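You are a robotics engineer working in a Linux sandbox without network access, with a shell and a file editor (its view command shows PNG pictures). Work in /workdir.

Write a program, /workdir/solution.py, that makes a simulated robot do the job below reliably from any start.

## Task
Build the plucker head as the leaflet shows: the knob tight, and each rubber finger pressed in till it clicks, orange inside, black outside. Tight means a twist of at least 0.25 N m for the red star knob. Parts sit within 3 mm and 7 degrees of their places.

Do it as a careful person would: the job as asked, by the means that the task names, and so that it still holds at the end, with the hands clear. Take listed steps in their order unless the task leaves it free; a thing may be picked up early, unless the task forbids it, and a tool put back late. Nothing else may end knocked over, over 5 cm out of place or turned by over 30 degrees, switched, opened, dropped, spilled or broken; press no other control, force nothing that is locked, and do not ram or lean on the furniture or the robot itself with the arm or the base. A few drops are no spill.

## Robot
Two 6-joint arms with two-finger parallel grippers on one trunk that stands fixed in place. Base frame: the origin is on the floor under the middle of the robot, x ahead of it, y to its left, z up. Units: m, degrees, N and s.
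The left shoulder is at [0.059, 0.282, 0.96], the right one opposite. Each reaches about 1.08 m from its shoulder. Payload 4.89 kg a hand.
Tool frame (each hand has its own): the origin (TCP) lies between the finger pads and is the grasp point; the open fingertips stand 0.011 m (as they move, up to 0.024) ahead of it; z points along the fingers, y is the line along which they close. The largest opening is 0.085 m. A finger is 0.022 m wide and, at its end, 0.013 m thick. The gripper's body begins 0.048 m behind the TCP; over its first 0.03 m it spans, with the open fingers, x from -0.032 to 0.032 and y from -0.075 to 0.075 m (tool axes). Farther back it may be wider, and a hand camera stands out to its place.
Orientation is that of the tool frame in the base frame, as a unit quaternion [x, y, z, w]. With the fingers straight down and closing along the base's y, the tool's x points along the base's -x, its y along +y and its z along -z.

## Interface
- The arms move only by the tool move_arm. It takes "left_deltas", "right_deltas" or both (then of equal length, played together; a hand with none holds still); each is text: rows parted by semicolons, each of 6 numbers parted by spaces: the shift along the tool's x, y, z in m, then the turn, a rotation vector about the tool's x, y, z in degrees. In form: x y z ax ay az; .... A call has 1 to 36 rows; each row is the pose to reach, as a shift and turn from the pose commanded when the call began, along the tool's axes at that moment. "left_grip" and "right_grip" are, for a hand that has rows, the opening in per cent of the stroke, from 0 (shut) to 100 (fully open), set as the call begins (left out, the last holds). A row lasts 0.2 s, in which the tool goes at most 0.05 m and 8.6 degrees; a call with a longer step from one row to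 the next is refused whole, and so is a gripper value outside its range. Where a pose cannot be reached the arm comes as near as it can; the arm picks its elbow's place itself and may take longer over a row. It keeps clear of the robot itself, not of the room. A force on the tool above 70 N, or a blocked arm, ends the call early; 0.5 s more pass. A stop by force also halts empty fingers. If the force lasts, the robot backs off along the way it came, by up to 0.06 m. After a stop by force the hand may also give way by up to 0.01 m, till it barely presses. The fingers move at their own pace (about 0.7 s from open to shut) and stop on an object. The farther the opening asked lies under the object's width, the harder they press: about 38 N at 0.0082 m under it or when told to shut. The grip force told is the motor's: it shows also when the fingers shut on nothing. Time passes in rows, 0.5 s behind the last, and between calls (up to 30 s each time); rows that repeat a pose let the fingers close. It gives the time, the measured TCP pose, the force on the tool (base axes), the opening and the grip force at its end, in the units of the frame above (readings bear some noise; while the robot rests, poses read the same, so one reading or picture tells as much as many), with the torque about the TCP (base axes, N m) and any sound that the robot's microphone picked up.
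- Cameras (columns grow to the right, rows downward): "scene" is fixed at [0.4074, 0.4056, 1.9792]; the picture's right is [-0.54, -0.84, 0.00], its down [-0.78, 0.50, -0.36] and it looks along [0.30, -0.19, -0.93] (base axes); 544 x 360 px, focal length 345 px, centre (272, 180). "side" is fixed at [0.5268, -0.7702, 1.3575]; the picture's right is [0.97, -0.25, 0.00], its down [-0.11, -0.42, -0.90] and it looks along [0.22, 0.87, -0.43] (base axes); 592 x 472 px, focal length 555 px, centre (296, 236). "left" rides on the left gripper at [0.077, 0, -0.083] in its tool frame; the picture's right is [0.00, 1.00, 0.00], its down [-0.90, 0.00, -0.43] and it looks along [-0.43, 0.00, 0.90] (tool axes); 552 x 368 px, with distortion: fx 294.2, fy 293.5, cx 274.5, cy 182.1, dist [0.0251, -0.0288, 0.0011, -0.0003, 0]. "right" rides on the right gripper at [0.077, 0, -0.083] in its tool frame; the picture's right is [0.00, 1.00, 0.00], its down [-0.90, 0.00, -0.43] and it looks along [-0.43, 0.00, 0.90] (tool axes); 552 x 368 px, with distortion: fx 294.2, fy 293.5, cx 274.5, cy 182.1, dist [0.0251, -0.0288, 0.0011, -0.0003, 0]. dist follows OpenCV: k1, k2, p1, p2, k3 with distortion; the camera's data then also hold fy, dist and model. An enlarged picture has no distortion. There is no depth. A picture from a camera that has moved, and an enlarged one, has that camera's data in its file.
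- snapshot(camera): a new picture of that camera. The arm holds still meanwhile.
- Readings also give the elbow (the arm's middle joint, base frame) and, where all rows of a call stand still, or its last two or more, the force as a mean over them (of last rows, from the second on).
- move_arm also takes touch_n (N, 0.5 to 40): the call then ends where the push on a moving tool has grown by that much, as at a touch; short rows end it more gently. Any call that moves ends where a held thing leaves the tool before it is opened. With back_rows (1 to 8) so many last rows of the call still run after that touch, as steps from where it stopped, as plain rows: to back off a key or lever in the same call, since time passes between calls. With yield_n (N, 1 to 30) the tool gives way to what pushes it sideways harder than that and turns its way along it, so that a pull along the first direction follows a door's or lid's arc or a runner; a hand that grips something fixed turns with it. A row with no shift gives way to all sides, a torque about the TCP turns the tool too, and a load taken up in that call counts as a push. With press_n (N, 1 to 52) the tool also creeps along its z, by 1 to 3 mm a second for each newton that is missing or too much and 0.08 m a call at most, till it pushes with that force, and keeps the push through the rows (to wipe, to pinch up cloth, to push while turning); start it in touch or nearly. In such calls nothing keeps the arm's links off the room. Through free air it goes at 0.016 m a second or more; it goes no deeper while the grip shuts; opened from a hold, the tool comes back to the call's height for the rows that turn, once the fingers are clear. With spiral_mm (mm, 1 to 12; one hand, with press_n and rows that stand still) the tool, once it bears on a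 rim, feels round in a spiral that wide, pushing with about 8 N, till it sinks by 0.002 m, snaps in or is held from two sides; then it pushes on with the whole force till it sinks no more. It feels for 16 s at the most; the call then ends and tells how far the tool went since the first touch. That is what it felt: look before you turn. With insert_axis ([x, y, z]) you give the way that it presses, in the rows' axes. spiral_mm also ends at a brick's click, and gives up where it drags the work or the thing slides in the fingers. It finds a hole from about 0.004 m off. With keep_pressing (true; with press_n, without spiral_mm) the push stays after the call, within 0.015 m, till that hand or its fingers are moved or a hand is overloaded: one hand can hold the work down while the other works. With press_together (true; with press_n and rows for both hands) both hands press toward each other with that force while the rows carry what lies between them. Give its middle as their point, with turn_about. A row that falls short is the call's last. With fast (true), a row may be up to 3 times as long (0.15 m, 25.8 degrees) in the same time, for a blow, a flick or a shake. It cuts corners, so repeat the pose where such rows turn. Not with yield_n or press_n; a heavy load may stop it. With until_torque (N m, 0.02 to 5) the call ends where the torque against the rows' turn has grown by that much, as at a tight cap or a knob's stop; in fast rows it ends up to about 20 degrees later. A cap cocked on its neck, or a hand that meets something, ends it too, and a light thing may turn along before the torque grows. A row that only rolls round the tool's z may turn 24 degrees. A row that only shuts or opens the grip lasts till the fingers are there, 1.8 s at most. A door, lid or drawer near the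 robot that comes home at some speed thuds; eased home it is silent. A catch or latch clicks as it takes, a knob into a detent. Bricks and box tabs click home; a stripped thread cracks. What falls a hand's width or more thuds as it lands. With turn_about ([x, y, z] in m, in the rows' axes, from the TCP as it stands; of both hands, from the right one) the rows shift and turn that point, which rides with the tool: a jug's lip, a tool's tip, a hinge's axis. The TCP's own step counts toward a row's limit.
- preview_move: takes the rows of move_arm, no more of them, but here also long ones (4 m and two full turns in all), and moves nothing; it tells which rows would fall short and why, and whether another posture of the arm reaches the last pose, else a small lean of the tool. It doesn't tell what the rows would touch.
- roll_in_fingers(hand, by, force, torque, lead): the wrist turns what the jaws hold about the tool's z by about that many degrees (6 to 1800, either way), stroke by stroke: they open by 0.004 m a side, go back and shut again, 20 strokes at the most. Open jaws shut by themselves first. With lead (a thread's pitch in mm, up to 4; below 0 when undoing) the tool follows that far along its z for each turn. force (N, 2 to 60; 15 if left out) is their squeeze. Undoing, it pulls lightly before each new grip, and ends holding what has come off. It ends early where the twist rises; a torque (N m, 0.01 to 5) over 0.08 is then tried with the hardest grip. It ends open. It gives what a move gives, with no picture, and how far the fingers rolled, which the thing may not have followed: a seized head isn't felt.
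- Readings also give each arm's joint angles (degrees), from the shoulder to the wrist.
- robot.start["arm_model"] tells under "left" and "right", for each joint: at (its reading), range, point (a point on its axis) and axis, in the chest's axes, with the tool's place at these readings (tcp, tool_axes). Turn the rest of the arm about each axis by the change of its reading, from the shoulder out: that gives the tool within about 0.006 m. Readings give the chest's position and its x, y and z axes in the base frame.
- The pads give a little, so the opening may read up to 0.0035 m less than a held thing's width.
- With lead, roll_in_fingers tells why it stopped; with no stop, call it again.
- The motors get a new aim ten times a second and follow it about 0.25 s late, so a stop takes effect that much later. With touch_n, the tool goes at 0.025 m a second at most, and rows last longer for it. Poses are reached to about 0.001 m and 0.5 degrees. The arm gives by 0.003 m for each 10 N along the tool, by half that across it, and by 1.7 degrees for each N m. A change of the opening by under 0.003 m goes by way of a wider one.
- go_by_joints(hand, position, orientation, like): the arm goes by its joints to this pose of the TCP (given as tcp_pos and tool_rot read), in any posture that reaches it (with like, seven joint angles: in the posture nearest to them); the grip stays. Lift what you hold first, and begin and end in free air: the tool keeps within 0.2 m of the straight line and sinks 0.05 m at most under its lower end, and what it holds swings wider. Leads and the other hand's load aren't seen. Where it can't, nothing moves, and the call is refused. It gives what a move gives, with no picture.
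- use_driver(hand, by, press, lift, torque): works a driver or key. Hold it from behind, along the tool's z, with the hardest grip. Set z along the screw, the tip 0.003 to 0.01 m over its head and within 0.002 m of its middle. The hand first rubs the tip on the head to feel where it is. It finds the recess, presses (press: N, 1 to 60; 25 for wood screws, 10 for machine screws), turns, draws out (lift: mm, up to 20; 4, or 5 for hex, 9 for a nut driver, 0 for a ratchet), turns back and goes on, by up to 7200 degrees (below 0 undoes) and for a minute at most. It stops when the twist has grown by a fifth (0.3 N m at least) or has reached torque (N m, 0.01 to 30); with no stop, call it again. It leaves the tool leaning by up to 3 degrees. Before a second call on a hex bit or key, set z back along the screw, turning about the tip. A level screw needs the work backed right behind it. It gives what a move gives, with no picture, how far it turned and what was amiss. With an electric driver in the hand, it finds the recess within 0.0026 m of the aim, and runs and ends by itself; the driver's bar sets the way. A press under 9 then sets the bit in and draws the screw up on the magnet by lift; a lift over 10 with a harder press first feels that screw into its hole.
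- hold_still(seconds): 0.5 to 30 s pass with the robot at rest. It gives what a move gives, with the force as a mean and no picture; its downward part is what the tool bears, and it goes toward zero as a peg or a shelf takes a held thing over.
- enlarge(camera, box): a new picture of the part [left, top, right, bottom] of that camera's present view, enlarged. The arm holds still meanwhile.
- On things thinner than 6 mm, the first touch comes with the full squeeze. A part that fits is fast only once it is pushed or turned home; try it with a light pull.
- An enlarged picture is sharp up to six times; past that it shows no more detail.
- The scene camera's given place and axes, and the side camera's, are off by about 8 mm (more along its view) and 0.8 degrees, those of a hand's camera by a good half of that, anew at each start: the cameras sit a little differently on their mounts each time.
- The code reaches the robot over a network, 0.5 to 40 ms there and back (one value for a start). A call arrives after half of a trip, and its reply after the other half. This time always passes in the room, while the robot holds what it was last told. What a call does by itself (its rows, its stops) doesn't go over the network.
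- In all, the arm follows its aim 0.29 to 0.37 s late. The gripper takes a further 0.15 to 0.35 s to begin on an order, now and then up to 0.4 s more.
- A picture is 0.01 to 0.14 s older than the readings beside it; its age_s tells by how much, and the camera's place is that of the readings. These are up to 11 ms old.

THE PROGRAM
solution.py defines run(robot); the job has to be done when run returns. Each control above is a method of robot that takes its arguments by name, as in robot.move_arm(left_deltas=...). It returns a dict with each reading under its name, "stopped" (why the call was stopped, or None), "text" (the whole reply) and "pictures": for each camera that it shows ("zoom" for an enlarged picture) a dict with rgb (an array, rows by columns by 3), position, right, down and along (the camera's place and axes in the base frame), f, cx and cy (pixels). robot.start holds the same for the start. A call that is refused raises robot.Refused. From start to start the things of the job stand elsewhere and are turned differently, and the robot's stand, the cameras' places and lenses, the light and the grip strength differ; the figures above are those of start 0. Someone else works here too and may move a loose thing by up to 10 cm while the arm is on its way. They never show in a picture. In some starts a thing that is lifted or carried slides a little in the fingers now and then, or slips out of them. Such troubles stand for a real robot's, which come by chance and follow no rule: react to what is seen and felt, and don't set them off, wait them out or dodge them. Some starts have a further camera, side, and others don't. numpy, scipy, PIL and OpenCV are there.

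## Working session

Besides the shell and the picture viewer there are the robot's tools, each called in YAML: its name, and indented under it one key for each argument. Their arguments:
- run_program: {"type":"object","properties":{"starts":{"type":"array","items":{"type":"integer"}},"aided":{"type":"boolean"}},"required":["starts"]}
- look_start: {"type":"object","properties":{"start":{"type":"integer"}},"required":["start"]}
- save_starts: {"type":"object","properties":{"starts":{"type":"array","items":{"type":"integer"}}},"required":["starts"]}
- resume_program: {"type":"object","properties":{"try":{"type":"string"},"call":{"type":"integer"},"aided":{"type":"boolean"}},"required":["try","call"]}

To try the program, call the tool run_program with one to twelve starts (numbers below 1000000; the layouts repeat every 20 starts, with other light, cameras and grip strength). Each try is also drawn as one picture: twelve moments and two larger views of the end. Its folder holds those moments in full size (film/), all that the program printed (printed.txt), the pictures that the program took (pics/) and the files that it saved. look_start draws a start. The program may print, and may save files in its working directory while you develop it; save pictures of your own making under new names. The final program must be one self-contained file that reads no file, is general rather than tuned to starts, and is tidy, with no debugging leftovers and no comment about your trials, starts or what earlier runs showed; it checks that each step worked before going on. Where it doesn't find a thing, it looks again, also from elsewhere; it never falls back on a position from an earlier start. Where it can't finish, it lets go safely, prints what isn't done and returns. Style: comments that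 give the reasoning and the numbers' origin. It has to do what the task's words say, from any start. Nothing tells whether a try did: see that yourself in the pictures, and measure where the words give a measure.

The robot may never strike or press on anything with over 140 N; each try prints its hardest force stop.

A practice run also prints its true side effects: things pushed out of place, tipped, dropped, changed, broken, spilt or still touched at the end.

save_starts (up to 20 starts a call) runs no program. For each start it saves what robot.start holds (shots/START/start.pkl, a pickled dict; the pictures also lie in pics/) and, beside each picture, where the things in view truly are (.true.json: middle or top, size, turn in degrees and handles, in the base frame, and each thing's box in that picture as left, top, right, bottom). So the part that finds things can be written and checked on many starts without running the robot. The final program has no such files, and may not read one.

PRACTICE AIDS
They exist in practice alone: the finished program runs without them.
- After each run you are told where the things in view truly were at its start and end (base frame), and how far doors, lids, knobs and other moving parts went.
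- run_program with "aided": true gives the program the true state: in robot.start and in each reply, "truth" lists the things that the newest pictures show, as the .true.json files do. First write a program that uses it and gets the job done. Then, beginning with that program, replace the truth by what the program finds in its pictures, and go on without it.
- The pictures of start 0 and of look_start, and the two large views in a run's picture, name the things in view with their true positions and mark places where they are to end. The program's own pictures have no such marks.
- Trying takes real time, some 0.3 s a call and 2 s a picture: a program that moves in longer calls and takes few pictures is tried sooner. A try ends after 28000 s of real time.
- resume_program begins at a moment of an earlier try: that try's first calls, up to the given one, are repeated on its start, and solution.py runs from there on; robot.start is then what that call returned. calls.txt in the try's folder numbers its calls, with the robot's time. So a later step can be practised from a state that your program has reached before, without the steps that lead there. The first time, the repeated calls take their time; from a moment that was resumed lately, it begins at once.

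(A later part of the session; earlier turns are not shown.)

```bash
cd /workdir && cat src/a_shapes.py && cat src/c_arm.py
```

```text
"""Builds the plucker head in the leaflet's order: seal ring, plate, washer, knob, four orange
fingers in the inner holes, eight black fingers in the outer holes.

All measuring is done with the hand cameras, by fitting the outlines of the parts' known shapes to
edges in pictures from several sides. The plate's holes also serve as the calibration target.
Lengths are in m, angles in degrees unless they are rotation vectors.
"""
import copy
import itertools

import cv2
import numpy as np
from scipy import ndimage, optimize, signal, spatial
from scipy.spatial.transform import Rotation

MM = 0.001
UP = np.array([0.0, 0.0, 1.0])
TABLE = 0.84                      # height of the bench top

# ---------------------------------------------------------------------------------------------
# Shapes, measured in calibrated close-up pictures. A part's origin is the middle of its
# underside and its z is its axis.
# ---------------------------------------------------------------------------------------------
FINGERS = ("orange", "black")
HEIGHT = dict(hub=101.5 * MM, ring=12 * MM, plate=14 * MM, washer=9 * MM, knob=21 * MM,
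              orange=97 * MM, black=97 * MM, rack=18 * MM)
RADIUS = dict(ring=27 * MM, plate=97 * MM, washer=18 * MM, knob=22 * MM)
LABEL = np.array([0, -63.8, 15.2]) * MM       # middle of the black label on the hub's base
HOLES = {                         # radius of the hole circle, bearings from the square hole's side
    "orange": (45.8 * MM, np.arange(4) * 90.0),
    "black": (76.7 * MM, np.arange(8) * 45.0 + 22.5)}
# A finger's profile as (height, radius): stub, collar, shank, the ribs' crests, tip.
PROFILE = np.array([(0, 0), (0.01, 6), (2, 7.8), (11.99, 7.8), (12, 13.2), (16, 13.2), (19, 11.2), (38, 10.7),
                    (43, 10.9), (90.6, 8.1), (94.5, 7), (96.99, 4.7), (97, 0)]) * MM
PROFILE_RIMS = np.array([1, 2, 4, 9, 10, 11])       # corners that can show against the background
PROFILE_SIDES = np.r_[4, 8, 13, 15, 21:38:4, 43:91:5.95] * MM


def unit(v):
    return v / np.maximum(np.linalg.norm(v, axis=-1, keepdims=True), 1e-12)


def turn(vector):
    return Rotation.from_rotvec(vector).as_matrix()


def about_z(degrees):
    return turn(UP * np.radians(degrees))


def angle_between(a, b):
    return np.degrees(np.arccos(np.clip(a @ b, -1, 1)))


def swing(a, b):
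    """The shortest rotation that takes direction a to direction b."""
    return turn(unit(np.cross(a, b)) * np.radians(angle_between(a, b)))


def bearings(degrees):
    a = np.radians(degrees)
    return np.stack([np.cos(a), np.sin(a), 0 * a], -1)


def circle(radius, z, count, middle=0.0, sign=1, lobes=0.0):
    """Points and in-plane normals of a level circle, with six lobes of that relative height."""
    a = np.arange(count) * 360.0 / count
    wave = np.radians(6 * a)[:, None]
    size = 1 + lobes * np.cos(wave)
    normals = unit(bearings(a) * size + bearings(a + 90) * 6 * lobes * np.sin(wave))
    return np.hstack([middle + radius * size * bearings(a) + z * UP, sign * normals])


def rectangle(middle, half, z, sign=1):
    """Points, 6 mm apart, and in-plane normals of a level rectangle."""
    rows = []
    for k in range(4):
        out, along = bearings(90.0 * k), bearings(90.0 * k + 90)
        length = half[1 - k % 2] - 4 * MM
        for s in np.linspace(-length, length, int(length / (3 * MM)) + 2):
            rows.append(np.r_[middle + out * half[k % 2] + along * s + z * UP, sign * out])
    return np.array(rows)


def hole_middles(colour):
    radius, angles = HOLES[colour]
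    return radius * bearings(angles)


# Edges of the top faces. Normals point to the side where the part's own tone (View.tone) is lower.
EDGES = dict(
    ring=np.vstack([circle(26.8 * MM, 11.6 * MM, 48), circle(15.45 * MM, 11.6 * MM, 32, sign=-1)]),
    washer=np.vstack([circle(17.9 * MM, 8.1 * MM, 48), circle(4.45 * MM, 8.1 * MM, 12, sign=-1)]),
    knob=np.vstack([circle(18.65 * MM, 20.9 * MM, 60, lobes=0.114),
                    circle(3.85 * MM, 20.9 * MM, 12, sign=-1, lobes=0.114)]),
    plate=np.vstack([circle(8.24 * MM, 14 * MM, 16, middle, -1)
                     for colour in FINGERS for middle in hole_middles(colour)]),
    hub=np.vstack([rectangle(LABEL, (44.6 * MM, 8.75 * MM), 0, -1),
                   rectangle(0.0, (79 * MM, 79 * MM), 13.9 * MM),        # base
                   circle(37.4 * MM, 34.6 * MM, 32)]),                   # dome
    rack=np.vstack([rectangle(0.0, (86.5 * MM, 114.5 * MM), 18 * MM)]
                   + [circle(8.8 * MM, 18 * MM, 16, np.array([x, y, 0]) * MM, -1)
                      for x in (-61.7, 0, 61.7) for y in (-90, -30, 30, 90)]))
REPEATS = dict(ring=1, washer=1, knob=60, plate=90, hub=360, rack=180)      # turn after which it looks the same


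class Part:
    """A thing of the job and the best knowledge of its pose in the base frame."""

    def __init__(self, kind, p, R=np.eye(3)):
        self.kind, self.p, self.R = kind, np.array(p, float), np.array(R)
        self.share = 0.0                # of its outline that was seen when it was found

    def copy(self):
        return Part(self.kind, self.p, self.R)

    @property
    def axis(self):
        return self.R[:, 2]

    @property
    def tilt(self):
        return angle_between(self.axis, UP)

    @property
    def middle(self):
        return self.at(HEIGHT[self.kind] / 2)

    def at(self, height):
        return self.p + np.multiply.outer(height, self.axis)

    def outline(self, eye):
        """Edge points as seen from the eye, each with its normal across the line of sight."""
        eye = (eye - self.p) @ self.R
        edges = finger_silhouette(eye) if self.kind in FINGERS else EDGES[self.kind]
        points, normals = edges[:, :3].copy(), edges[:, 3:6]
        if self.kind in ("ring", "washer"):     # where their low outer wall shows, its lower edge stands out
            wall = (((eye - points) * normals).sum(1) > 0) & ((points * normals).sum(1) > 0)
            points[wall, 2] = HEIGHT[self.kind] - points[wall, 2]
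        tangents = edges[:, 6:] if self.kind in FINGERS else np.cross(UP, normals)
        across = unit(np.cross(tangents, eye - points))
        across *= np.sign((across * normals).sum(1))[:, None]
        return self.p + points @ self.R.T, across @ self.R.T


def finger_radius(height):
    return np.interp(height, *PROFILE.T)


def finger_silhouette(eye):
    """Points, normals and tangents of a finger's silhouette, all in its own frame."""
    facing = np.degrees(np.arctan2(eye[1], eye[0]))
    heights = np.repeat(PROFILE_SIDES, 2)[:, None]
    radii = finger_radius(heights)
    graze = np.degrees(np.arccos(np.minimum(radii[:, 0] / np.hypot(*eye[:2]), 1)))
    out = bearings(facing + graze * np.resize([1, -1], len(graze)))
    sides = np.hstack([radii * out + heights * UP, out, 0 * out + UP])

    rims = np.repeat(PROFILE_RIMS, 20)
    out = bearings(facing + 18.0 * np.arange(len(rims)))
    points = PROFILE[rims, 1:] * out + PROFILE[rims, :1] * UP
    faces = unit(np.diff(PROFILE, axis=0))
    below, above = (faces[k, :1] * out - faces[k, 1:] * UP for k in (rims - 1, rims))
    # A rim is part of the silhouette where just one of its two faces is turned to the eye ...
    shown = ((eye - points) * below).sum(1) * ((eye - points) * above).sum(1) < 0
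    rows = np.vstack([sides, np.hstack([points, below + above, np.cross(UP, out)])[shown]])
    # ... and where the line of sight meets no other part of the finger.
    sight = rows[:, None, :3] + unit(eye - rows[:, :3])[:, None] * np.arange(-60, 61, 3)[:, None] * MM
    return rows[(np.hypot(sight[..., 0], sight[..., 1]) > finger_radius(sight[..., 2]) - 0.3 * MM).all(1)]


def fingertip(opening):
    """How far the jaws' tips stand ahead of the TCP: they swing on links 57 mm long."""
    swung = np.sqrt(57.15 ** 2 - (opening / MM / 2 - 5) ** 2) - 43.1
    return (11 + swung * 13 / 14) * MM


def hand_boxes(opening):
    """The hand as boxes [low corner, high corner] in the tool frame; the first six are the jaws."""
    w, tip = opening / MM / 2, fingertip(opening) / MM
    boxes = []
    for x, y0, y1, z0, z1 in ((11, w, w + 13, tip - 37, tip),            # pad
                              (19, w + 1, w + 31, tip - 58, tip - 35),   # knuckle
                              (19, w + 15, 75, -90, -30)):               # outer link
        boxes += [[(-x, y0, z0), (x, y1, z1)], [(-x, -y1, z0), (x, -y0, z1)]]
    boxes += [[(-32, -45, -100), (32, 45, -48)], [(-38, -38, -200), (38, 38, -90)],    # body
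              [(-55, -25, -115), (-30, 25, -80)], [(30, -15, -112), (96, 15, -80)],    # plug, camera
              [(-58, -58, -320), (58, 58, -185)]]                                      # wrist
    return np.array(boxes) * MM


# ---------------------------------------------------------------------------------------------
# Arms
# ---------------------------------------------------------------------------------------------
STROKE = 85 * MM
STILL = np.zeros(6)
PLATE_WEIGHT = 3.6                # N; the other parts weigh less than the force readings' noise
GIVE = 0.3 * MM                   # of the arm, per newton along the tool
LINK = 55 * MM                    # radius that encloses the wrist's links and the forearm
THREAD_PITCH = 1.25               # mm, of the hub's M8 stud


class Mishap(Exception):
    """A step did not work out; it is begun again after a new look."""


def leaning(pitch):
    """Tool axes with the fingers down, then pitched towards +x, away from the hand's camera."""
    return turn([0, -np.radians(pitch), 0]) @ np.diag([-1.0, 1.0, -1.0])


def balls_of(part):
    """The part as balls (x, y, z, radius), for keeping the hands clear of it."""
    def ring(radius, z, size):
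        points = circle(radius * MM, z * MM, max(1, int(6 * radius / size)))[:, :3]
        return np.c_[points, np.full(len(points), size * MM)]

    if part.kind in FINGERS:
        balls = [ring(0, z, max(finger_radius(z * MM) / MM, 8)) for z in np.linspace(7, 89, 14)]
    elif part.kind == "hub":
        base = rectangle(0.0, (73 * MM, 73 * MM), 7 * MM)[:, :3]
        balls = [np.c_[base, np.full(len(base), 7.5 * MM)], ring(30, 24, 13)]
        balls += [ring(0, z, 12) for z in range(40, 95, 10)]
    elif part.kind == "rack":           # the rim of its tray, and its own top
        rim = rectangle(0.0, (104 * MM, 131 * MM), 5 * MM)[::2, :3]
        top = np.array(list(itertools.product(np.linspace(-78, 78, 12), np.linspace(-106, 106, 16), [9], [9])))
        balls = [np.c_[rim, np.full(len(rim), 6 * MM)], top * MM]
    elif part.kind == "plate":
        balls = [ring(89, 7, 8), ring(68, 2, 13), ring(45, 2, 13), ring(12, 21, 10)]
    else:
        size = HEIGHT[part.kind] / MM / 2
        balls = [ring(RADIUS[part.kind] / MM - size, size, size)]
    balls = np.vstack(balls)
    return np.c_[part.p + balls[:, :3] @ part.R.T, balls[:, 3]]


def lowest(part):
    return (balls_of(part) @ [0, 0, 1, -1]).min()


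def gaps(points, balls):
    """The gap from each point to the nearest of the balls."""
    distances = spatial.distance.cdist(points.reshape(-1, 3), balls[:, :3]) - balls[:, 3]
    return distances.min(1, initial=1).reshape(points.shape[:-1])


def hang(R, boxes):
    """How far the boxes' lowest corner lies under the TCP, for tool axes R."""
    return -(R[..., 2, :] @ boxes[:, CORNERS, range(3)].reshape(-1, 3).T).min(-1)


def sag(part):
    """Extra room under a carried part: a finger can slide 30 mm before it leaves the pads."""
    return 20 * MM if part.kind in FINGERS else 0


def between(start, end, step, degrees):
    """Evenly spaced poses after start, up to end."""
    (p0, R0), (p1, R1) = start, end
    vector = Rotation.from_matrix(R0.T @ R1).as_rotvec()
    count = int(max(np.linalg.norm(p1 - p0) / step, np.degrees(np.linalg.norm(vector)) / degrees)) + 1
    return [(p0 + (p1 - p0) * k / count, R0 @ turn(vector * k / count)) for k in range(1, count + 1)]


class Arm:
    """One arm with its hand and camera. held is the part in the jaws, in the tool frame."""

    def __init__(self, robot, side):
        self.robot, self.side = robot, side
        self.sign = 1 if side == "left" else -1
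        self.base = np.array(robot.start["chest position"]) + [0.06, 0.42 * self.sign, 0]
        self.held, self.taken_at = None, None
        self.read(robot.start)
        self.camera = robot.start["pictures"][side]
        self.eye = (np.array(self.camera["position"]) - self.p) @ self.R
        self.sight = self.R.T @ np.array([self.camera[key] for key in ("right", "down", "along")]).T
        self.camera_error, self.calibrated = np.zeros(6), False

    def read(self, reply):
        self.reply = reply
        self.p = np.array(reply[self.side + "_tcp_pos"], float)
        self.R = Rotation.from_quat(reply[self.side + "_tool_rot"]).as_matrix()
        self.opening = reply[self.side + "_opening"]
        self.force = np.array(reply.get(self.side + "_mean force", reply[self.side + "_wrist_force"]), float)

    def wrist(self, p, R):
        """For tool poses: the middle wrist joint, the direction of the link from there to the last
        one, and the level directions along and across the arm's plane.

        From the arm model: the last wrist joint is 0.242 behind the TCP and 0.1 from the middle
        one, and the arm's plane passes 0.134 beside the base axis."""
        last = p - 0.242 * R[..., 2]
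        x, y = last[..., 0] - self.base[0], last[..., 1] - self.base[1]
        heading = np.degrees(np.arctan2(y, x) + self.sign * np.arcsin(np.minimum(0.134 / np.hypot(x, y), 1)))
        link = unit(np.cross(R[..., 2], bearings(heading + 90)))
        return last - 0.1 * link, link, bearings(heading), bearings(heading + 90)

    def posture(self, p, R):
        """For tool poses: the span from shoulder to wrist (0.817 when stretched), the wrist's roll,
        and the sine of the tool's angle out of the arm's plane (the wrist is singular at 1)."""
        joint, link, ahead, across = self.wrist(p, R)
        span = np.hypot(((joint - self.base) * ahead).sum(-1), joint[..., 2] - self.base[2])
        roll = np.arctan2((np.cross(R[..., 0], link) * R[..., 2]).sum(-1), -(link * R[..., 0]).sum(-1))
        return span, np.degrees(roll), np.abs((R[..., 2] * across).sum(-1))

    def links(self, p, R):
        """For tool poses: points on the wrist and on the forearm, which ends 0.127 beside it.
        They come low when the hand leans away from the robot."""
        joint, link, ahead, across = self.wrist(p, R)
        end = joint + 0.127 * self.sign * across
        return np.stack([joint + 0.05 * link, joint, (joint + end) / 2, end, end - 0.06 * ahead], -2)

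    def balls(self, p, R, opening):
        """Hand and wrist at that tool pose as balls, for keeping the other arm clear of them."""
        boxes, lattice = hand_boxes(opening), np.indices((3, 3, 3)).reshape(3, -1).T / 2
        hand = p + (boxes[:, :1] + lattice * np.diff(boxes, axis=1)).reshape(-1, 3) @ R.T
        return np.vstack([np.c_[points, np.full(len(points), radius)]
                          for points, radius in ((hand, 0), (self.links(p, R), LINK))])

    def clearance(self, p, R, opening, balls):
        """For tool poses: the least gap from hand or wrist to the balls."""
        gap = gaps(self.links(p, R), balls).min(1) - LINK
        balls = balls[np.linalg.norm(balls[:, :3] - p.mean(0), axis=1) < 0.3]
        local = (balls[:, :3] - p[:, None]) @ R
        for low, high in hand_boxes(opening):
            outside = np.maximum(np.maximum(low - local, local - high), 0)
            gap = np.minimum(gap, (np.linalg.norm(outside, axis=-1) - balls[:, 3]).min(1, initial=1))
        return gap

    def strain(self, p, R):
        """A cost for tool poses: small for easy ones, infinite for those out of reach."""
        span, roll, sideways = self.posture(p, R)
        cost = (np.maximum(span - 0.78, 0) / 0.012) ** 2 + (roll / 60) ** 2
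        return np.where((span < 0.805) & (np.abs(roll) < 150) & (sideways < 0.9), cost, np.inf)

    def heading(self, p):
        return np.degrees(np.arctan2(p[1] - self.base[1], p[0] - self.base[0]))

    def load(self):
        """The held part in the base frame."""
        return Part(self.held.kind, self.p + self.R @ self.held.p, self.R @ self.held.R)

    def take(self, part):
        self.held = Part(part.kind, (part.p - self.p) @ self.R, self.R.T @ part.R)

    def hang(self, p, R):
        """How far hand or wrist, or what the hand holds, reaches or may slide under the TCP."""
        depth = np.maximum(hang(R, hand_boxes(0)), p[..., 2] - self.links(p, R)[..., 2].min(-1) + LINK)
        if self.held is not None:
            balls = balls_of(self.held)
            depth = np.maximum(depth, (balls[:, 3] - R[..., 2, :] @ balls[:, :3].T).max(-1) + sag(self.held))
        return depth

    def order(self, control, **arguments):
        """Uses one of the robot's controls; a refusal is a mishap."""
        try:
            return getattr(self.robot, control)(**arguments)
        except self.robot.Refused as refusal:
            raise Mishap(f"{control} was refused: {refusal}") from refusal

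    def call(self, rows, opening=None, **options):
        """One move_arm call. Returns whether it was stopped."""
        options[self.side + "_deltas"] = "; ".join(" ".join(f"{value:.5f}" for value in row) for row in rows)
        if opening is not None:
            options[self.side + "_grip"] = float(np.clip(100 * opening / STROKE, 0, 100))
        self.read(self.order("move_arm", **options))
        trace(self, len(rows), {k: v for k, v in options.items() if "deltas" not in k})  #DEV
        self.check_load()
        return bool(self.reply["stopped"])

    def check_load(self):
        if self.held is not None and (self.opening < 8 * MM or "left the" in str(self.reply["stopped"])):
            kind, self.held = self.held.kind, None
            raise Mishap(f"the {kind} part left the {self.side} hand")

    def set_jaws(self, opening):
        if opening:
            self.held = None
        self.call([STILL], opening)

    def move(self, *poses, opening=None, step=None, touch=None):
        """Straight lines through the poses. With touch (N), returns whether a touch ended the move."""
        step, path = step or (8 if touch else 45) * MM, []
        for pose in poses:
            path += between(path[-1] if path else (self.p, self.R), pose, step, 8.2)
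        path.append(path[-1])           # a still row, so that the next picture is taken at rest
        options = dict(touch_n=touch) if touch else {}
        for first in range(0, len(path), 36):
            # Rows count from the commanded pose, which the reading matches to 1 mm and 0.5 degrees.
            # A later call therefore begins by repeating the last pose, to take up that difference.
            rows = [np.r_[(p - self.p) @ self.R, Rotation.from_matrix(self.R.T @ R).as_rotvec(degrees=True)]
                    for p, R in path[first:first + 36]]
            if np.linalg.norm(rows[0][:3]) > 49 * MM or np.linalg.norm(rows[0][3:]) > 8.5:
                return self.move(*path[first:], opening=opening, step=step, touch=touch)
            if self.call(rows, opening, **options):
                if touch:
                    return True
                raise Mishap(f"the {self.side} arm was stopped: {self.reply['stopped']}")
        return False

    def rise(self, ceiling):
        """Straight up, till hand and load are over the ceiling height."""
        height = ceiling + self.hang(self.p, self.R)
        if self.p[2] < height - 1 * MM:
            self.move((np.r_[self.p[:2], height], self.R))

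    def is_at(self, p, R, distance, degrees):
        return np.linalg.norm(self.p - p) < distance \
            and Rotation.from_matrix(self.R.T @ R).magnitude() < np.radians(degrees)

    def settle(self, p, R, touch=None):
        """Goes to the pose, and once more if the first move ended off it."""
        for _ in range(2):
            if self.move((p, R), touch=touch):
                raise Mishap(f"the {self.side} hand met something on its way")
            if self.is_at(p, R, 0.9 * MM, 0.5):
                return
        if not self.is_at(p, R, 4 * MM, 3):
            raise Mishap(f"the {self.side} arm does not reach its aim")

    def travel(self, p, R, ceiling, opening=None):
        """Up, across with everything over the ceiling height, and down to the pose."""
        self.rise(ceiling)              # the jaws keep their width till they are clear
        stops = [(self.p, self.R), (p, R)]
        if abs(self.posture(p, R)[1] - self.posture(self.p, self.R)[1]) > 120:      # turn by way of zero roll
            middle = (self.p + p) / 2
            stops.insert(1, (middle, about_z(self.heading(middle)) @ leaning(20)))

        def raised(pose):
            return pose[0] + UP * max(0, ceiling + self.hang(*pose) - pose[0][2]), pose[1]

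        stops = [raised(pose) for pose in stops]
        path = [pose for leg in zip(stops, stops[1:]) for pose in between(*leg, 42 * MM, 8)]
        self.move(*map(raised, path), opening=opening)
        if not self.is_at(p, R, 5 * MM, 3):
            self.move((p, R))
        if not self.is_at(p, R, 10 * MM, 5):
            raise Mishap(f"the {self.side} arm falls short of its aim")

    def look(self, target=None, radius=None):
        """A picture of a ball round the target, or of all that the camera sees."""
        height, width = self.camera["rgb"].shape[:2]
        half, middle = np.array([width, height]) / 2, np.array([width, height]) / 2
        if target is not None:
            seen = ((target - self.p) @ self.R - self.eye) @ self.sight
            half = half * np.clip(radius / seen[2] * self.camera["f"] / half[1], 1 / 6, 1)
            middle = np.clip(seen[:2] / seen[2] * self.camera["f"] + [self.camera["cx"], self.camera["cy"]],
                             half, 2 * middle - half)
        box = [int(round(value)) for value in np.r_[middle - half, middle + half]]
        picture = self.order("enlarge", camera=self.side, box=box)["pictures"]["zoom"]
        view = View(picture, self.p, self.R, self.opening, self.camera_error)
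        keep(view, self, picture)  #DEV
        return view

    def look_from(self, target, radius, distance, slant, bearing, ceiling):
        """Looks at the target with about that slant from the vertical and that bearing from the arm's
        own heading; flatter, straighter or from farther off as far as reach and ceiling demand."""
        own_slant = angle_between(self.sight[:, 2], UP)
        choices = []
        for flatter in range(0, 75 - slant, 5):
            for straighter in (0, 0.25, 0.5, 0.75, 1):
                R = about_z(self.heading(target) + bearing * (1 - straighter)) @ leaning(slant + flatter - own_slant)
                farther = np.arange(0, 0.35, 0.02)
                p = target - (self.sight[:, 2] * (distance + farther[:, None]) + self.eye) @ R.T
                good = np.isfinite(self.strain(p, R)) & (self.posture(p, R)[0] < 0.795) \
                    & (p[:, 2] - self.hang(p, R) > ceiling)
                if good.any():
                    k = good.argmax()
                    choices.append((flatter / 10 + straighter * abs(bearing) / 20 + farther[k] / 0.05, p[k], R))
        if not choices:
            raise Mishap(f"the {self.side} camera cannot be brought to bear")
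        _, p, R = min(choices, key=lambda choice: choice[0])
        self.travel(p, R, ceiling, None if self.held else STROKE)
        return self.look(target, radius) if radius else self.look()

    def measure_load(self, fingers=()):
        """Finds where the held part now sits in the jaws, with those other fingers in the background."""
        part = self.load()
        view = self.look(part.middle, RADIUS.get(part.kind, 55 * MM) + 15 * MM)
        for finger in fingers:
            if finger.kind == part.kind:        # no edge shows against its own colour
                hide(finger, [view])
        # The pads fix it along their closing line. It may have swung or slid between them; the
        # farther that is, the more clearly it has to explain the picture better.
        searches = [(0, 3 * MM, (2, 0.7, 2, 1.5, 4, 4))]
        for drop in (0, 8, 16, 24, 32, -8, -16) if part.kind in FINGERS else (0,):
            searches.append((drop * MM, 7 * MM, (6, 1, 8, 2, 12, 12)))
        best = max(agreement(part, [view]), 0.4)
        note("in hand", part.kind, "as is", round(agreement(part, [view]), 2), "opening", self.opening * 1e3)  #DEV
        for drop, span, slack in searches:
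            if best > 0.8:
                break
            guess = Part(part.kind, part.p - drop * UP, part.R)
            share = fit(guess, [view], span, slack, frame=self.R)
            merit = share - 0.03 - 0.003 * np.linalg.norm(guess.p - part.p) / MM \
                - 0.01 * angle_between(guess.axis, part.axis)
            if merit > best:
                note("     taken", drop * 1e3, round(share, 2), (guess.p - part.p) * 1e3, np.degrees(Rotation.from_matrix(guess.R @ part.R.T).as_rotvec() @ self.R))  #DEV
                best = merit
                self.take(guess)
        show(view, [self.load()])  #DEV

    def feel_in(self, newtons, millimetres):
        """Presses the held part straight down, feeling for its seat in a spiral."""
        self.call([STILL] * 3, press_n=newtons, spiral_mm=millimetres, insert_axis=(-UP @ self.R).round(4).tolist())

    def bears_more(self):
        """Whether more than the held part hangs on the hand."""
        return -self.force[2] > PLATE_WEIGHT * (self.held.kind == "plate") + 2.2

    def press(self, newtons):
        """Presses down, and goes on doing so till this hand is moved."""
        self.call([STILL] * 12, press_n=newtons, keep_pressing=True, insert_axis=(-UP @ self.R).round(4).tolist())

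    def pull(self, newtons, seconds):
        """Strains the arm upwards by as much as gives that force on a fixed thing, and waits."""
        self.move((self.p + (newtons + self.force[2]) * GIVE * UP, self.R))
        self.read(self.order("hold_still", seconds=seconds))
        trace(self, 0, "pull")  #DEV
        self.check_load()

    def resists_pull(self):
        """Whether the held part is fast. The joints' friction takes up about half of the first strain."""
        self.pull(10, 0.5)
        return -self.force[2] > 3.5

    def roll(self, degrees, torque):
        """Turns the knob between the jaws along its thread; returns why that stopped."""
        self.read(self.order("roll_in_fingers", hand=self.side, by=degrees, force=20, torque=torque, lead=THREAD_PITCH))
        trace(self, 0, "roll")  #DEV
        return self.reply["stopped"] or ""

    def heard(self, *sounds):
        return any(line.startswith("heard") and sound in line
                   for line in self.reply["text"].splitlines() for sound in sounds)
```

```bash
cd /workdir && sed -n 1,420p src/d_job.py
```

```text
# ---------------------------------------------------------------------------------------------
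# The job
# ---------------------------------------------------------------------------------------------
# Per part: its width in the jaws, the height on it where the pads bear, and how far their tips go
# beyond that. The tips stay over whatever the part rests on; for the thin washer, by 1 mm only.
GRIPS = dict(ring=(54, 6, 3), plate=(42, 22, 5), washer=(36, 4.5, 3.5), knob=(43, 14, 6.5),
             orange=(19, 82, 14), black=(19, 82, 14))
GRIPS = {kind: np.array(values) * MM for kind, values in GRIPS.items()}
SHANK_WIDTH = 22 * MM
SPARE = 15 * MM                   # the jaws come down this much wider than the part
# Per part, over the hub's underside: where its hole meets the first close fit, and its seat.
STACK = dict(ring=(47 * MM, 35.5 * MM), plate=(75 * MM, 48.5 * MM), washer=(101.5 * MM, 78.5 * MM),
             knob=(101.5 * MM, 95 * MM))
KNOB_HOME = 88 * MM               # the knob's underside when it is screwed down on the washer
KNOB_TORQUE = 0.55                # N m: well over the 0.25 that counts as tight
STUB = 12 * MM                    # how deep a finger goes into the plate
PITCHES = np.arange(0, 46, 7.5)   # leans of the hand on an upright finger: a leaning hand reaches farther
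SPINS = np.array([about_z(yaw) for yaw in np.arange(0, 360, 7.5)])
UPRIGHT = 12                      # degrees; a finger that tilts more would have toppled
CONTACT = 30                      # the cost of a pose in which the hand may brush against something
RELAY = 25                        # the cost of standing a finger down for the other arm
PULL = 12                         # N; well within what the pads hold on a flat part
TRIES = 8                         # per step
NOTHING = np.zeros((0, 4))


def holds(part, pitches):
    """Tool poses that hold the part by its top, for every pitch and every spin about its axis."""
    width, height, beyond = GRIPS[part.kind]
    R = np.array([part.R @ SPINS @ leaning(pitch) for pitch in pitches]).reshape(-1, 3, 3)
    return part.at(height) - R[..., 2] * (fingertip(width) - beyond), R


def side_holds(finger):
    """Tool poses that hold a lying finger from above, with their costs. The cheap ones are on its
    shank, and leave its top free for the other hand."""
    level, floor = unit(np.cross(UP, finger.axis)), max(lowest(finger), TABLE)
    jaws = hand_boxes(SHANK_WIDTH + SPARE)[:2]
    poses = []
    for closing, tip_over, lean in itertools.product((level, -level), range(-30, 31, 15), range(-60, 61, 10)):
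        y = turn(finger.axis * np.radians(tip_over)) @ closing      # tipped about the finger's axis
        square = unit(np.cross(y, finger.axis))
        z = turn(y * np.radians(lean)) @ square * -np.sign(square[2])       # leaning along it
        R = np.array([np.cross(y, z), y, z]).T
        for height in (13, 34, 41, 55, 69, 83):
            p = finger.at(height * MM) - z * (fingertip(SHANK_WIDTH) - 8 * MM)
            # Backed off as far as the open jaws need to clear what the finger lies on.
            short = max(0, floor + 2 * MM + hang(R, jaws) - p[2]) / max(-z[2], 0.1)
            covers_top = height > 41 or z @ finger.axis < -0.55
            cost = (tip_over / 10) ** 2 + (lean / 20) ** 2 + abs(height - 34) / 7 + RELAY * covers_top
            poses.append((p - z * short, R, cost if short < (4 + abs(lean) / 10) * MM else np.inf))
    return tuple(np.array(column) for column in zip(*poses))


def overlap(part, middle):
    """Seen from above: how far the part reaches into the plate at that place, with 8 mm to spare."""
    balls = balls_of(part)
    return np.max(RADIUS["plate"] + 8 * MM + balls[:, 3] - np.linalg.norm((balls[:, :3] - middle)[:, :2], axis=1))


class Job:
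    """What is known of the bench, and the steps of the leaflet."""

    def __init__(self, robot):
        self.robot = robot
        self.left, self.right = self.arms = Arm(robot, "left"), Arm(robot, "right")
        self.views, self.surveys = [], 0      # pictures of the last survey; none once they are out of date
        self.parts = {}                       # all but the fingers, wherever they are
        self.mounted = []
        self.fingers, self.seated = [], []    # loose ones, and those in the plate
        self.tray_rim = NOTHING
        self.footprints = np.zeros((0, 2))    # where things were seen to stand: between them there is bench
        self.misses = []                      # tool poses at which a grasp has failed

    # ---- moving about ------------------------------------------------------------------------
    @property
    def ceiling(self):
        """A height 13 mm over everything on the job's part of the bench."""
        tops = [finger.at(HEIGHT[finger.kind])[2] for finger in self.fingers + self.seated]
        return max([TABLE + 0.11] + tops) + 13 * MM

    def headroom(self, part):
        """How far over that place the part is carried."""
        return self.ceiling + sag(part) - part.p[2]

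    def park(self, arm):
        p = np.array([0.45, 0.55 * arm.sign, TABLE + 0.31])
        if np.linalg.norm(arm.p - p) > 0.03:
            arm.travel(p, leaning(0), self.ceiling)

    def other(self, arm):
        return self.right if arm is self.left else self.left

    def look_from(self, arm, target, radius, distance, *sides):
        """One picture from each side, given as (slant, bearing)."""
        self.park(self.other(arm))
        return [arm.look_from(target, radius, distance, *side, self.ceiling) for side in sides]

    def nearest_arm(self, p):
        return min((arm for arm in self.arms if arm.calibrated or arm is self.left),
                   key=lambda arm: np.linalg.norm(p - arm.base))

    # ---- finding things ----------------------------------------------------------------------
    def survey(self, arms):
        """Six wide pictures per arm, along its half of the bench; from other places each time."""
        self.views = []
        for arm in sorted(arms, key=lambda arm: abs(arm.p[1])):
            stations = np.linspace(0.62, -0.04, 6) if arm is self.left else np.linspace(-0.5, 0.08, 6)
            if abs(arm.p[1] - stations[0]) > abs(arm.p[1] - stations[-1]):
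                stations = stations[::-1]
            for k, y in enumerate(stations):
                x, slant = (0.86, 25) if (k + self.surveys) % 2 else (0.77, 38)
                target = np.array([x, y + 0.03 * (self.surveys % 3 - 1), TABLE])
                self.views += self.look_from(arm, target, None, 0.42, (slant, round(-0.5 * arm.heading(target))))
        self.surveys += 1

    def calibrate(self, arm, plate, known):
        """Fits the arm's camera mount, and the plate's pose unless it is known, to the plate's holes."""
        views = self.look_from(arm, plate.middle, 0.115, 0.26, (25, 55), (15, 0), (25, -55), (55, 0))
        before = arm.camera_error.copy()
        for seen in candidates("plate", views[1:2], plate.p[2], 2):
            if known:
                arm.camera_error[:3] += (plate.p - seen.p) @ views[1].tool
                seen = plate.copy()
            slack = (0.2, 0.2, 0.2, 0.05, 0.05, 0.1) if known else (8, 8, 8, 2, 2, 3)
            share = fit(seen, views, 8 * MM, slack, error=arm.camera_error)
            note("calibrate", arm.side, share, seen, arm.camera_error[:3] * 1e3, np.degrees(arm.camera_error[3:]))  #DEV
            [show(view, [seen]) for view in views]  #DEV
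            if share > 0.75:
                arm.calibrated = True
                return seen
            arm.camera_error[:] = before
        return None

    def make_ready(self, arm):
        """The right camera is calibrated on the plate as the left one has measured it."""
        if not arm.calibrated and not self.calibrate(arm, self.parts["plate"], known=True):
            raise Mishap(f"the {arm.side} camera could not be calibrated")

    def inspect(self, part, arm=None):
        """Refines the pose of the hub or a flat part from close by; returns the share of its outline seen."""
        arm = arm or self.nearest_arm(part.p)
        guesses = [part.copy()]
        if part.kind == "hub":
            views = self.look_from(arm, part.at(0.025), 0.11, 0.28, (45, -45), (15, 0), (45, 35))
            slack = 6, 6, 4, 0.05, 0.05, 3
        else:
            views = self.look_from(arm, part.middle, RADIUS[part.kind] + 0.02, 0.24, (45, 25), (20, -15))
            if part.kind == "knob":     # its lobes may have turned
                guesses += [Part("knob", part.p, part.R @ about_z(yaw)) for yaw in (15, 30, 45)]
            slack = (6, 6, 2, 0.5, 0.5, 1.5) if part.kind in self.mounted else (6, 6, 6, 8, 8, 15)
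        for finger in self.seated:
            hide(finger, views)
        shares = [fit(guess, views, 6 * MM, slack) for guess in guesses]
        best = guesses[np.argmax(shares)]
        part.share = fit(best, views, 2 * MM, slack)
        part.p, part.R = best.p, best.R
        note(np.round(shares, 2))  #DEV
        note("inspect", part, round(part.share, 2))  #DEV
        [show(view, [part]) for view in views]  #DEV
        return part.share

    def spot(self, kind, least=0.5):
        """The hub or a flat part, if the last survey shows that share of its outline and a close look
        bears it out. A part may lie on the bench, on its seat, or fallen on the hub or the plate."""
        floors = [2 * MM] if kind == "hub" else [2 * MM, STACK[kind][1], 16 * MM, 36 * MM, 62 * MM, 80 * MM]
        slack, clearly = ((6, 6, 6, 0.05, 0.05, 3), 0.55) if kind == "hub" else ((6, 6, 8, 6, 6, 15), 0.65)
        for floor in floors:
            for part in candidates(kind, self.views, TABLE + floor, 3):
                if not self.left.calibrated:        # the plate is sought first, for this purpose
                    part = self.calibrate(self.left, part, known=False)
                    if part:
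                        return part
                elif fit(part, self.views, 6 * MM, slack) > least and self.inspect(part) > clearly:
                    return part
        return None

    def find(self, kind):
        """Finds the hub or a flat part; surveys again, from other places, if need be."""
        for attempt, least in enumerate((0.5, 0.4, 0.3)):
            if attempt:
                self.survey(self.arms if self.left.calibrated else [self.left])
            part = self.spot(kind, least)
            if part:
                return part
        raise Mishap(f"the {kind} is nowhere to be seen")

    def follow_head(self):
        """The hub stands loose, and a push can shift it. Measures it anew, by the plate once that
        covers it, and moves along what is known to be on it."""
        before = self.parts["plate" if "plate" in self.mounted else "hub"].copy()
        now = before.copy()
        if self.inspect(now, self.left) < 0.6:
            now = self.spot(before.kind)
        if now is None:                 # it is hidden by what is on it
            return
        spin = max((now.R @ about_z(yaw) @ before.R.T for yaw in range(0, 360, REPEATS[now.kind])), key=np.trace)
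        note("head moved", (now.p - before.p) * 1e3, np.degrees(Rotation.from_matrix(spin).as_rotvec()))  #DEV
        for part in [self.parts[kind] for kind in self.mounted] + self.seated:
            part.p, part.R = now.p + spin @ (part.p - before.p), spin @ part.R

    def find_tray_rim(self):
        """The green tray's rim stands 9 mm over the bench, in the way of jaws that take a flat part."""
        sums = sum(view.flatten(np.dstack([view.clear * view.likeness("tray"), view.clear]), GRID, TABLE + 7 * MM)
                   for view in self.views)
        green = cv2.morphologyEx(np.uint8(sums[..., 0] > 0.5 * sums[..., 1] + 0.2), cv2.MORPH_OPEN, np.ones((3, 3)))
        outlines = cv2.findContours(green, cv2.RETR_EXTERNAL, cv2.CHAIN_APPROX_NONE)[0]
        if outlines:
            middle, size, angle = cv2.minAreaRect(max(outlines, key=cv2.contourArea))
            rim = rectangle(0.0, np.array(size) * GRID.cell / 2 - 3 * MM, 0)[:, :3] @ about_z(90 - angle).T
            self.tray_rim = np.c_[GRID.point(*middle[::-1], TABLE + 4.5 * MM) + rim, np.full(len(rim), 4.5 * MM)]
            note("tray", GRID.point(*middle[::-1], 0) * 1e3, np.array(size) * 2.5, angle)  #DEV

    def find_rack(self):
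        """The fingers' rack matters only as a thing to keep clear of."""
        for rack in candidates("rack", self.views, TABLE, 2):
            share = fit(rack, self.views, 6 * MM, (6, 6, 2, 0.05, 0.05, 3))
            note("rack", rack, round(share, 2))  #DEV
            if share > 0.6:
                self.parts["rack"] = rack
                return

    def find_loose_fingers(self):
        """Lists the fingers of the last survey. Shadows and the leaflet's drawings pass for one now
        and then, but with less of their outline; so those, and any that lie, get a closer look."""
        known = [self.parts["hub"]] + self.seated
        found = find_fingers(self.views, known)
        note("fingers", *["\n      %s %.2f" % (f, f.share) for f in found])  #DEV
        if "knob" not in self.mounted:          # so far they are only things to keep clear of
            self.fingers = [finger for finger in found if finger.share > 0.6]
            return
        self.fingers = [finger for finger in found if finger.share > 0.7 and finger.tilt < UPRIGHT]
        for guess in [finger for finger in found if finger not in self.fingers]:
            listed = [finger for finger in self.fingers + self.seated if finger.kind == guess.kind]
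            if len(listed) < len(HOLES[guess.kind][1]) \
                    and all(np.linalg.norm(finger.middle - guess.middle) > 0.015 for finger in listed):
                views = self.look_from(self.nearest_arm(guess.p), guess.middle, 0.11, 0.32,
                                       (35, -45), (15, 0), (50, 0), (35, 45))
                more = find_fingers(views, known + self.fingers)
                note("closer", guess, *["\n      %s %.2f" % (f, f.share) for f in more])  #DEV
                [show(view, more) for view in views]  #DEV
                self.fingers += [finger for finger in more if finger.share > 0.6]
        [show(view, self.fingers) for view in self.views]  #DEV

    def take_stock(self):
        """Finds whatever is still loose, unless the last survey still holds."""
        if self.views:
            return
        self.survey([arm for arm in self.arms if arm.calibrated or arm is self.left])
        if self.mounted:
            self.follow_head()
        for kind in ("plate", "hub", "ring", "washer", "knob"):
            if kind not in self.mounted:
                self.parts[kind] = self.find(kind)
        self.mounted = self.mounted or ["hub"]          # the leaflet's step 1: it stands upright already
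        self.find_tray_rim()
        self.find_rack()
        self.find_loose_fingers()
        things = [self.parts[kind] for kind in ("hub", "rack") if kind in self.parts]
        feet = [finger.p[None] for finger in self.fingers if finger.share > 0.75 and finger.tilt < UPRIGHT]
        self.footprints = np.vstack([self.footprints] + [
            points[:, :2] for points in [self.tray_rim, *map(balls_of, things), *feet]])

    # ---- choosing how to hold ----------------------------------------------------------------
    def obstacles(self, without=(), more=()):
        things = list(self.parts.values()) + self.fingers + self.seated + list(more)
        if "plate" in self.mounted:     # the hand comes from above, so it cannot get under the plate
            things += [Part("plate", self.parts["plate"].p - depth * UP) for depth in (15 * MM, 30 * MM)]
        return np.vstack([self.tray_rim] + [balls_of(thing) for thing in things if thing not in without])

    def costs(self, arm, p, R, width, balls, rise):
        """For tool poses: a cost for reach, there and that much higher, and for nearness to things."""
        cost = np.maximum(arm.strain(p, R), arm.strain(p + rise * UP, R))
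        boxes = hand_boxes(width + SPARE)
        cost[p[:, 2] - hang(R, boxes[6:]) < TABLE + 0.028] = np.inf                 # the rack is 18 mm high
        cost += (np.maximum(TABLE + 2 * MM - p[:, 2] + hang(R, boxes[:2]), 0) / MM) ** 2
        for missed_p, missed_R in self.misses:
            cost += 8 * (np.linalg.norm(p - missed_p, axis=1) < 0.02) * (np.abs(R[..., 1] @ missed_R[:, 1]) > 0.94)
        good = np.isfinite(cost)
        if good.any():
            gap = arm.clearance(p[good], R[good], width + SPARE, balls)
            cost[good] += (np.maximum(10 * MM - gap, 0) / (3 * MM)) ** 2 + CONTACT * (gap < 1.5 * MM)
        return cost

    def top_costs(self, arm, part, balls):
        """The poses that hold the part by its top, and their costs, by pitch and spin."""
        pitches = PITCHES if part.kind in FINGERS else PITCHES[:2]
        p, R = holds(part, pitches)
        cost = self.costs(arm, p, R, GRIPS[part.kind][0], balls, self.headroom(part))
        cost = cost.reshape(len(pitches), -1) + (pitches[:, None] / (20 if part.kind in FINGERS else 3)) ** 2 / 2
        return p.reshape(*cost.shape, 3), R.reshape(*cost.shape, 3, 3), cost

    def top_grasp(self, arm, part, pitch):
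        p, R, cost = self.top_costs(arm, part, self.obstacles([part]))
        best = pitch, cost[pitch].argmin()
        return cost[best], p[best], R[best]

    def side_grasp(self, arm, finger, balls):
        p, R, cost = side_holds(finger)
        cost = cost + self.costs(arm, p, R, SHANK_WIDTH, balls, self.headroom(finger))
        return cost.min(), p[cost.argmin()], R[cost.argmin()]

    def deliveries(self, arm, goal):
        """The tool poses that put the held part at the goal, one for each spin that the goal allows."""
        if goal.kind == "plate":        # the square drive leaves four ways
            R = goal.R @ SPINS[::len(SPINS) // 4] @ arm.held.R.T
        else:
            x = unit(np.cross([0, 1, 0], arm.held.axis))
            R = SPINS @ np.array([-x, np.cross(arm.held.axis, -x), arm.held.axis])
        return goal.p - R @ arm.held.p, R

    def delivery_costs(self, arm, goal):
        # The stack lies under the jaws' tips by the way that its parts are held.
        balls = np.vstack([NOTHING, *map(balls_of, self.fingers)]) if goal.kind in STACK else self.obstacles()
        return self.costs(arm, *self.deliveries(arm, goal), GRIPS[goal.kind][0], balls, self.headroom(goal))

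    # ---- picking up and setting down ---------------------------------------------------------
    def pick(self, arm, part, grasp):
        """Takes the part with the grasp (cost, position, axes), after a last look from just over it."""
        cost, p, R = grasp
        if not np.isfinite(cost):
            raise Mishap(f"the {part.kind} part is out of reach")
        self.park(self.other(arm))
        standing = part.kind in FINGERS and part.tilt < UPRIGHT
        lying = part.kind in FINGERS and not standing
        width = SHANK_WIDTH if lying else GRIPS[part.kind][0]
        above = max(part.at(HEIGHT[part.kind])[2], part.middle[2] + 0.03) + 12 * MM
        arm.travel(np.r_[p[:2], above + hang(R, hand_boxes(width + SPARE)[:2])], R, self.ceiling, width + SPARE)
        view, before = arm.look(part.middle, RADIUS.get(part.kind, 45 * MM) + 15 * MM), part.copy()
        share = fit(part, [view], 5 * MM, (4, 4, 1, 0.5, 0.5, 0.5) if standing else (3, 3, 1, 2, 2, 3))
        note("last look", arm.side, part, round(share, 2), (part.middle - before.middle) * 1e3, "cost", round(cost, 1))  #DEV
        show(view, [part])  #DEV
        if share < 0.5:
            raise Mishap(f"the {part.kind} part is not where it was seen")
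        spin = part.R @ before.R.T
        p, R = part.p + spin @ (p - before.p), spin @ R
        self.misses.append((p, R))      # till the grasp has proved itself
        arm.settle(np.r_[p[:2], arm.p[2]], R)
        if arm.move((p, R), touch=6) and arm.p[2] > p[2] + 3.5 * MM:
            raise Mishap(f"the jaws met something beside the {part.kind} part")
        arm.set_jaws(0)
        # The pads give by up to 3.5 mm. A lying finger is 16 to 26.5 mm wide, as the place may be.
        if not (-9 if lying else -4) * MM < arm.opening - width < (5.5 if lying else 1.5) * MM:
            raise Mishap(f"the jaws did not close on the {part.kind} part alone")
        arm.take(part)
        arm.held.p[1] -= arm.held.at(-arm.held.p @ arm.held.axis)[1]        # the jaws have centred it
        arm.taken_at = arm.p, arm.R
        self.parts.pop(part.kind, None)
        self.fingers = [finger for finger in self.fingers if finger is not part]
        self.lift(arm, part)
        self.misses.pop()

    def lift(self, arm, part):
        """Lifts the part that the jaws have just closed on, and it alone, to the ceiling."""
        (p, R), width = arm.taken_at, arm.opening
        # 18 mm up frees a finger from the rack. Half a tray weighs over 3 N, and shows at once.
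        lifted = p + (18 if part.kind in FINGERS else 6) * MM * UP
        arm.move((lifted, R), (lifted, R), step=10 * MM)
        note("lifted", arm.force)  #DEV
        if part.kind in FINGERS and arm.opening < width - 1 * MM:       # it tapers by that much in 9 mm
            arm.move((p, R), step=4 * MM, touch=3)
            arm.held = None
            raise Mishap(f"the {part.kind} finger slides in the jaws")
        if arm.bears_more():
            arm.move((p, R), step=10 * MM)
            if part.kind in FINGERS or not self.pull_off_tray(arm):
                arm.held = None
                raise Mishap(f"something came up with the {part.kind} part")
        if "plate" in self.mounted and part.p[2] < self.parts["plate"].p[2] - 0.02:
            middle = self.parts["plate"].p
            under = overlap(part, middle)
            if under > 0:               # out from under the plate's rim first
                arm.move((lifted + unit((part.middle - middle) * [1, 1, 0]) * under, R), step=10 * MM)
        if part.kind in ("ring", "washer", "knob") and len(self.tray_rim):
            self.draw_inward(arm)
        arm.rise(self.ceiling)
        arm.measure_load(self.fingers + self.seated)

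    def draw_inward(self, arm):
        """Takes a small part low over the bench towards the tray's middle, as far as the way is free:
        it lay near the bench's edge, and one that falls there from higher up can roll off."""
        balls, load = self.obstacles(), balls_of(arm.load())
        start = 14 * MM * UP            # which brings it 11 mm over the tray's rim
        way = (self.tray_rim[:, :3].mean(0) - arm.load().p) * [1, 1, 0]
        shifts = start + np.arange(0, min(np.linalg.norm(way), 0.15) + 1 * MM, 5 * MM)[:, None] * unit(way)
        p, R = arm.p + shifts, np.tile(arm.R, (len(shifts), 1, 1))
        gap = np.minimum(arm.clearance(p, R, arm.opening, balls),
                         (gaps(load[:, :3] + shifts[:, None], balls) - load[:, 3]).min(1))
        free = np.cumprod((gap > 6 * MM) & (arm.strain(p + self.headroom(arm.load()) * UP, R) < 5)).sum()
        note("inward", free, len(p), gap[:3] * 1e3)  #DEV
        if free > 1:
            arm.move((p[0], arm.R), (p[free - 1], arm.R), step=20 * MM)

    def tray_hold(self, arm):
        """A tool pose for the other hand, with its shut jaws on the tray as near to the arm's hand as
        there is room; None if there is none."""
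        helper, middle = self.other(arm), self.tray_rim[:, :3].mean(0)
        spots = [middle + (arm.p - middle) * [share, share, 0] + [0, aside * helper.sign, 0]
                 for share in (0, 0.25, 0.5, 0.75) for aside in (0, 0.03, 0.06, 0.09)]
        axes = [about_z(helper.heading(middle) + bearing) @ leaning(pitch) @ about_z(roll)
                for bearing in (0, 15, 30, 60) for pitch in (20, 30) for roll in range(0, 360, 30)]
        spots, R = (np.array(column) for column in zip(*itertools.product(spots, axes)))
        p = spots + (hang(R, hand_boxes(0)[:2]) + 3 * MM)[:, None] * UP
        hand = arm.balls(arm.p, arm.R, arm.opening)
        # It sinks as it presses, so things count as higher; it comes down past the other hand, so that counts as lower.
        balls = np.vstack([self.obstacles() + [0, 0, 8 * MM, 0]]
                          + [hand + [0, 0, -lower, 8 * MM] for lower in (0, 0.04, 0.08, 0.12)])
        cost = self.costs(helper, p, R, -SPARE, balls, self.ceiling - TABLE)
        best = (cost + 100 * np.linalg.norm(spots - arm.p, axis=1)).argmin()
        note("hold tray", cost[best], spots[best] * 1e3, R[best][:, 2], R[best][:, 0])  #DEV
        return (p[best], R[best]) if cost[best] < CONTACT else None

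    def pull_off_tray(self, arm):
        """Pulls up a part that is jammed on the tray's rim, while the other hand holds the tray down.
        Returns whether it came free."""
        helper, part, (grasp_p, grasp_R) = self.other(arm), arm.load(), arm.taken_at
        hold = gaps(part.p, self.tray_rim) < 0.04 and self.tray_hold(arm)
        if not hold:
            return False
        p, R = hold
```

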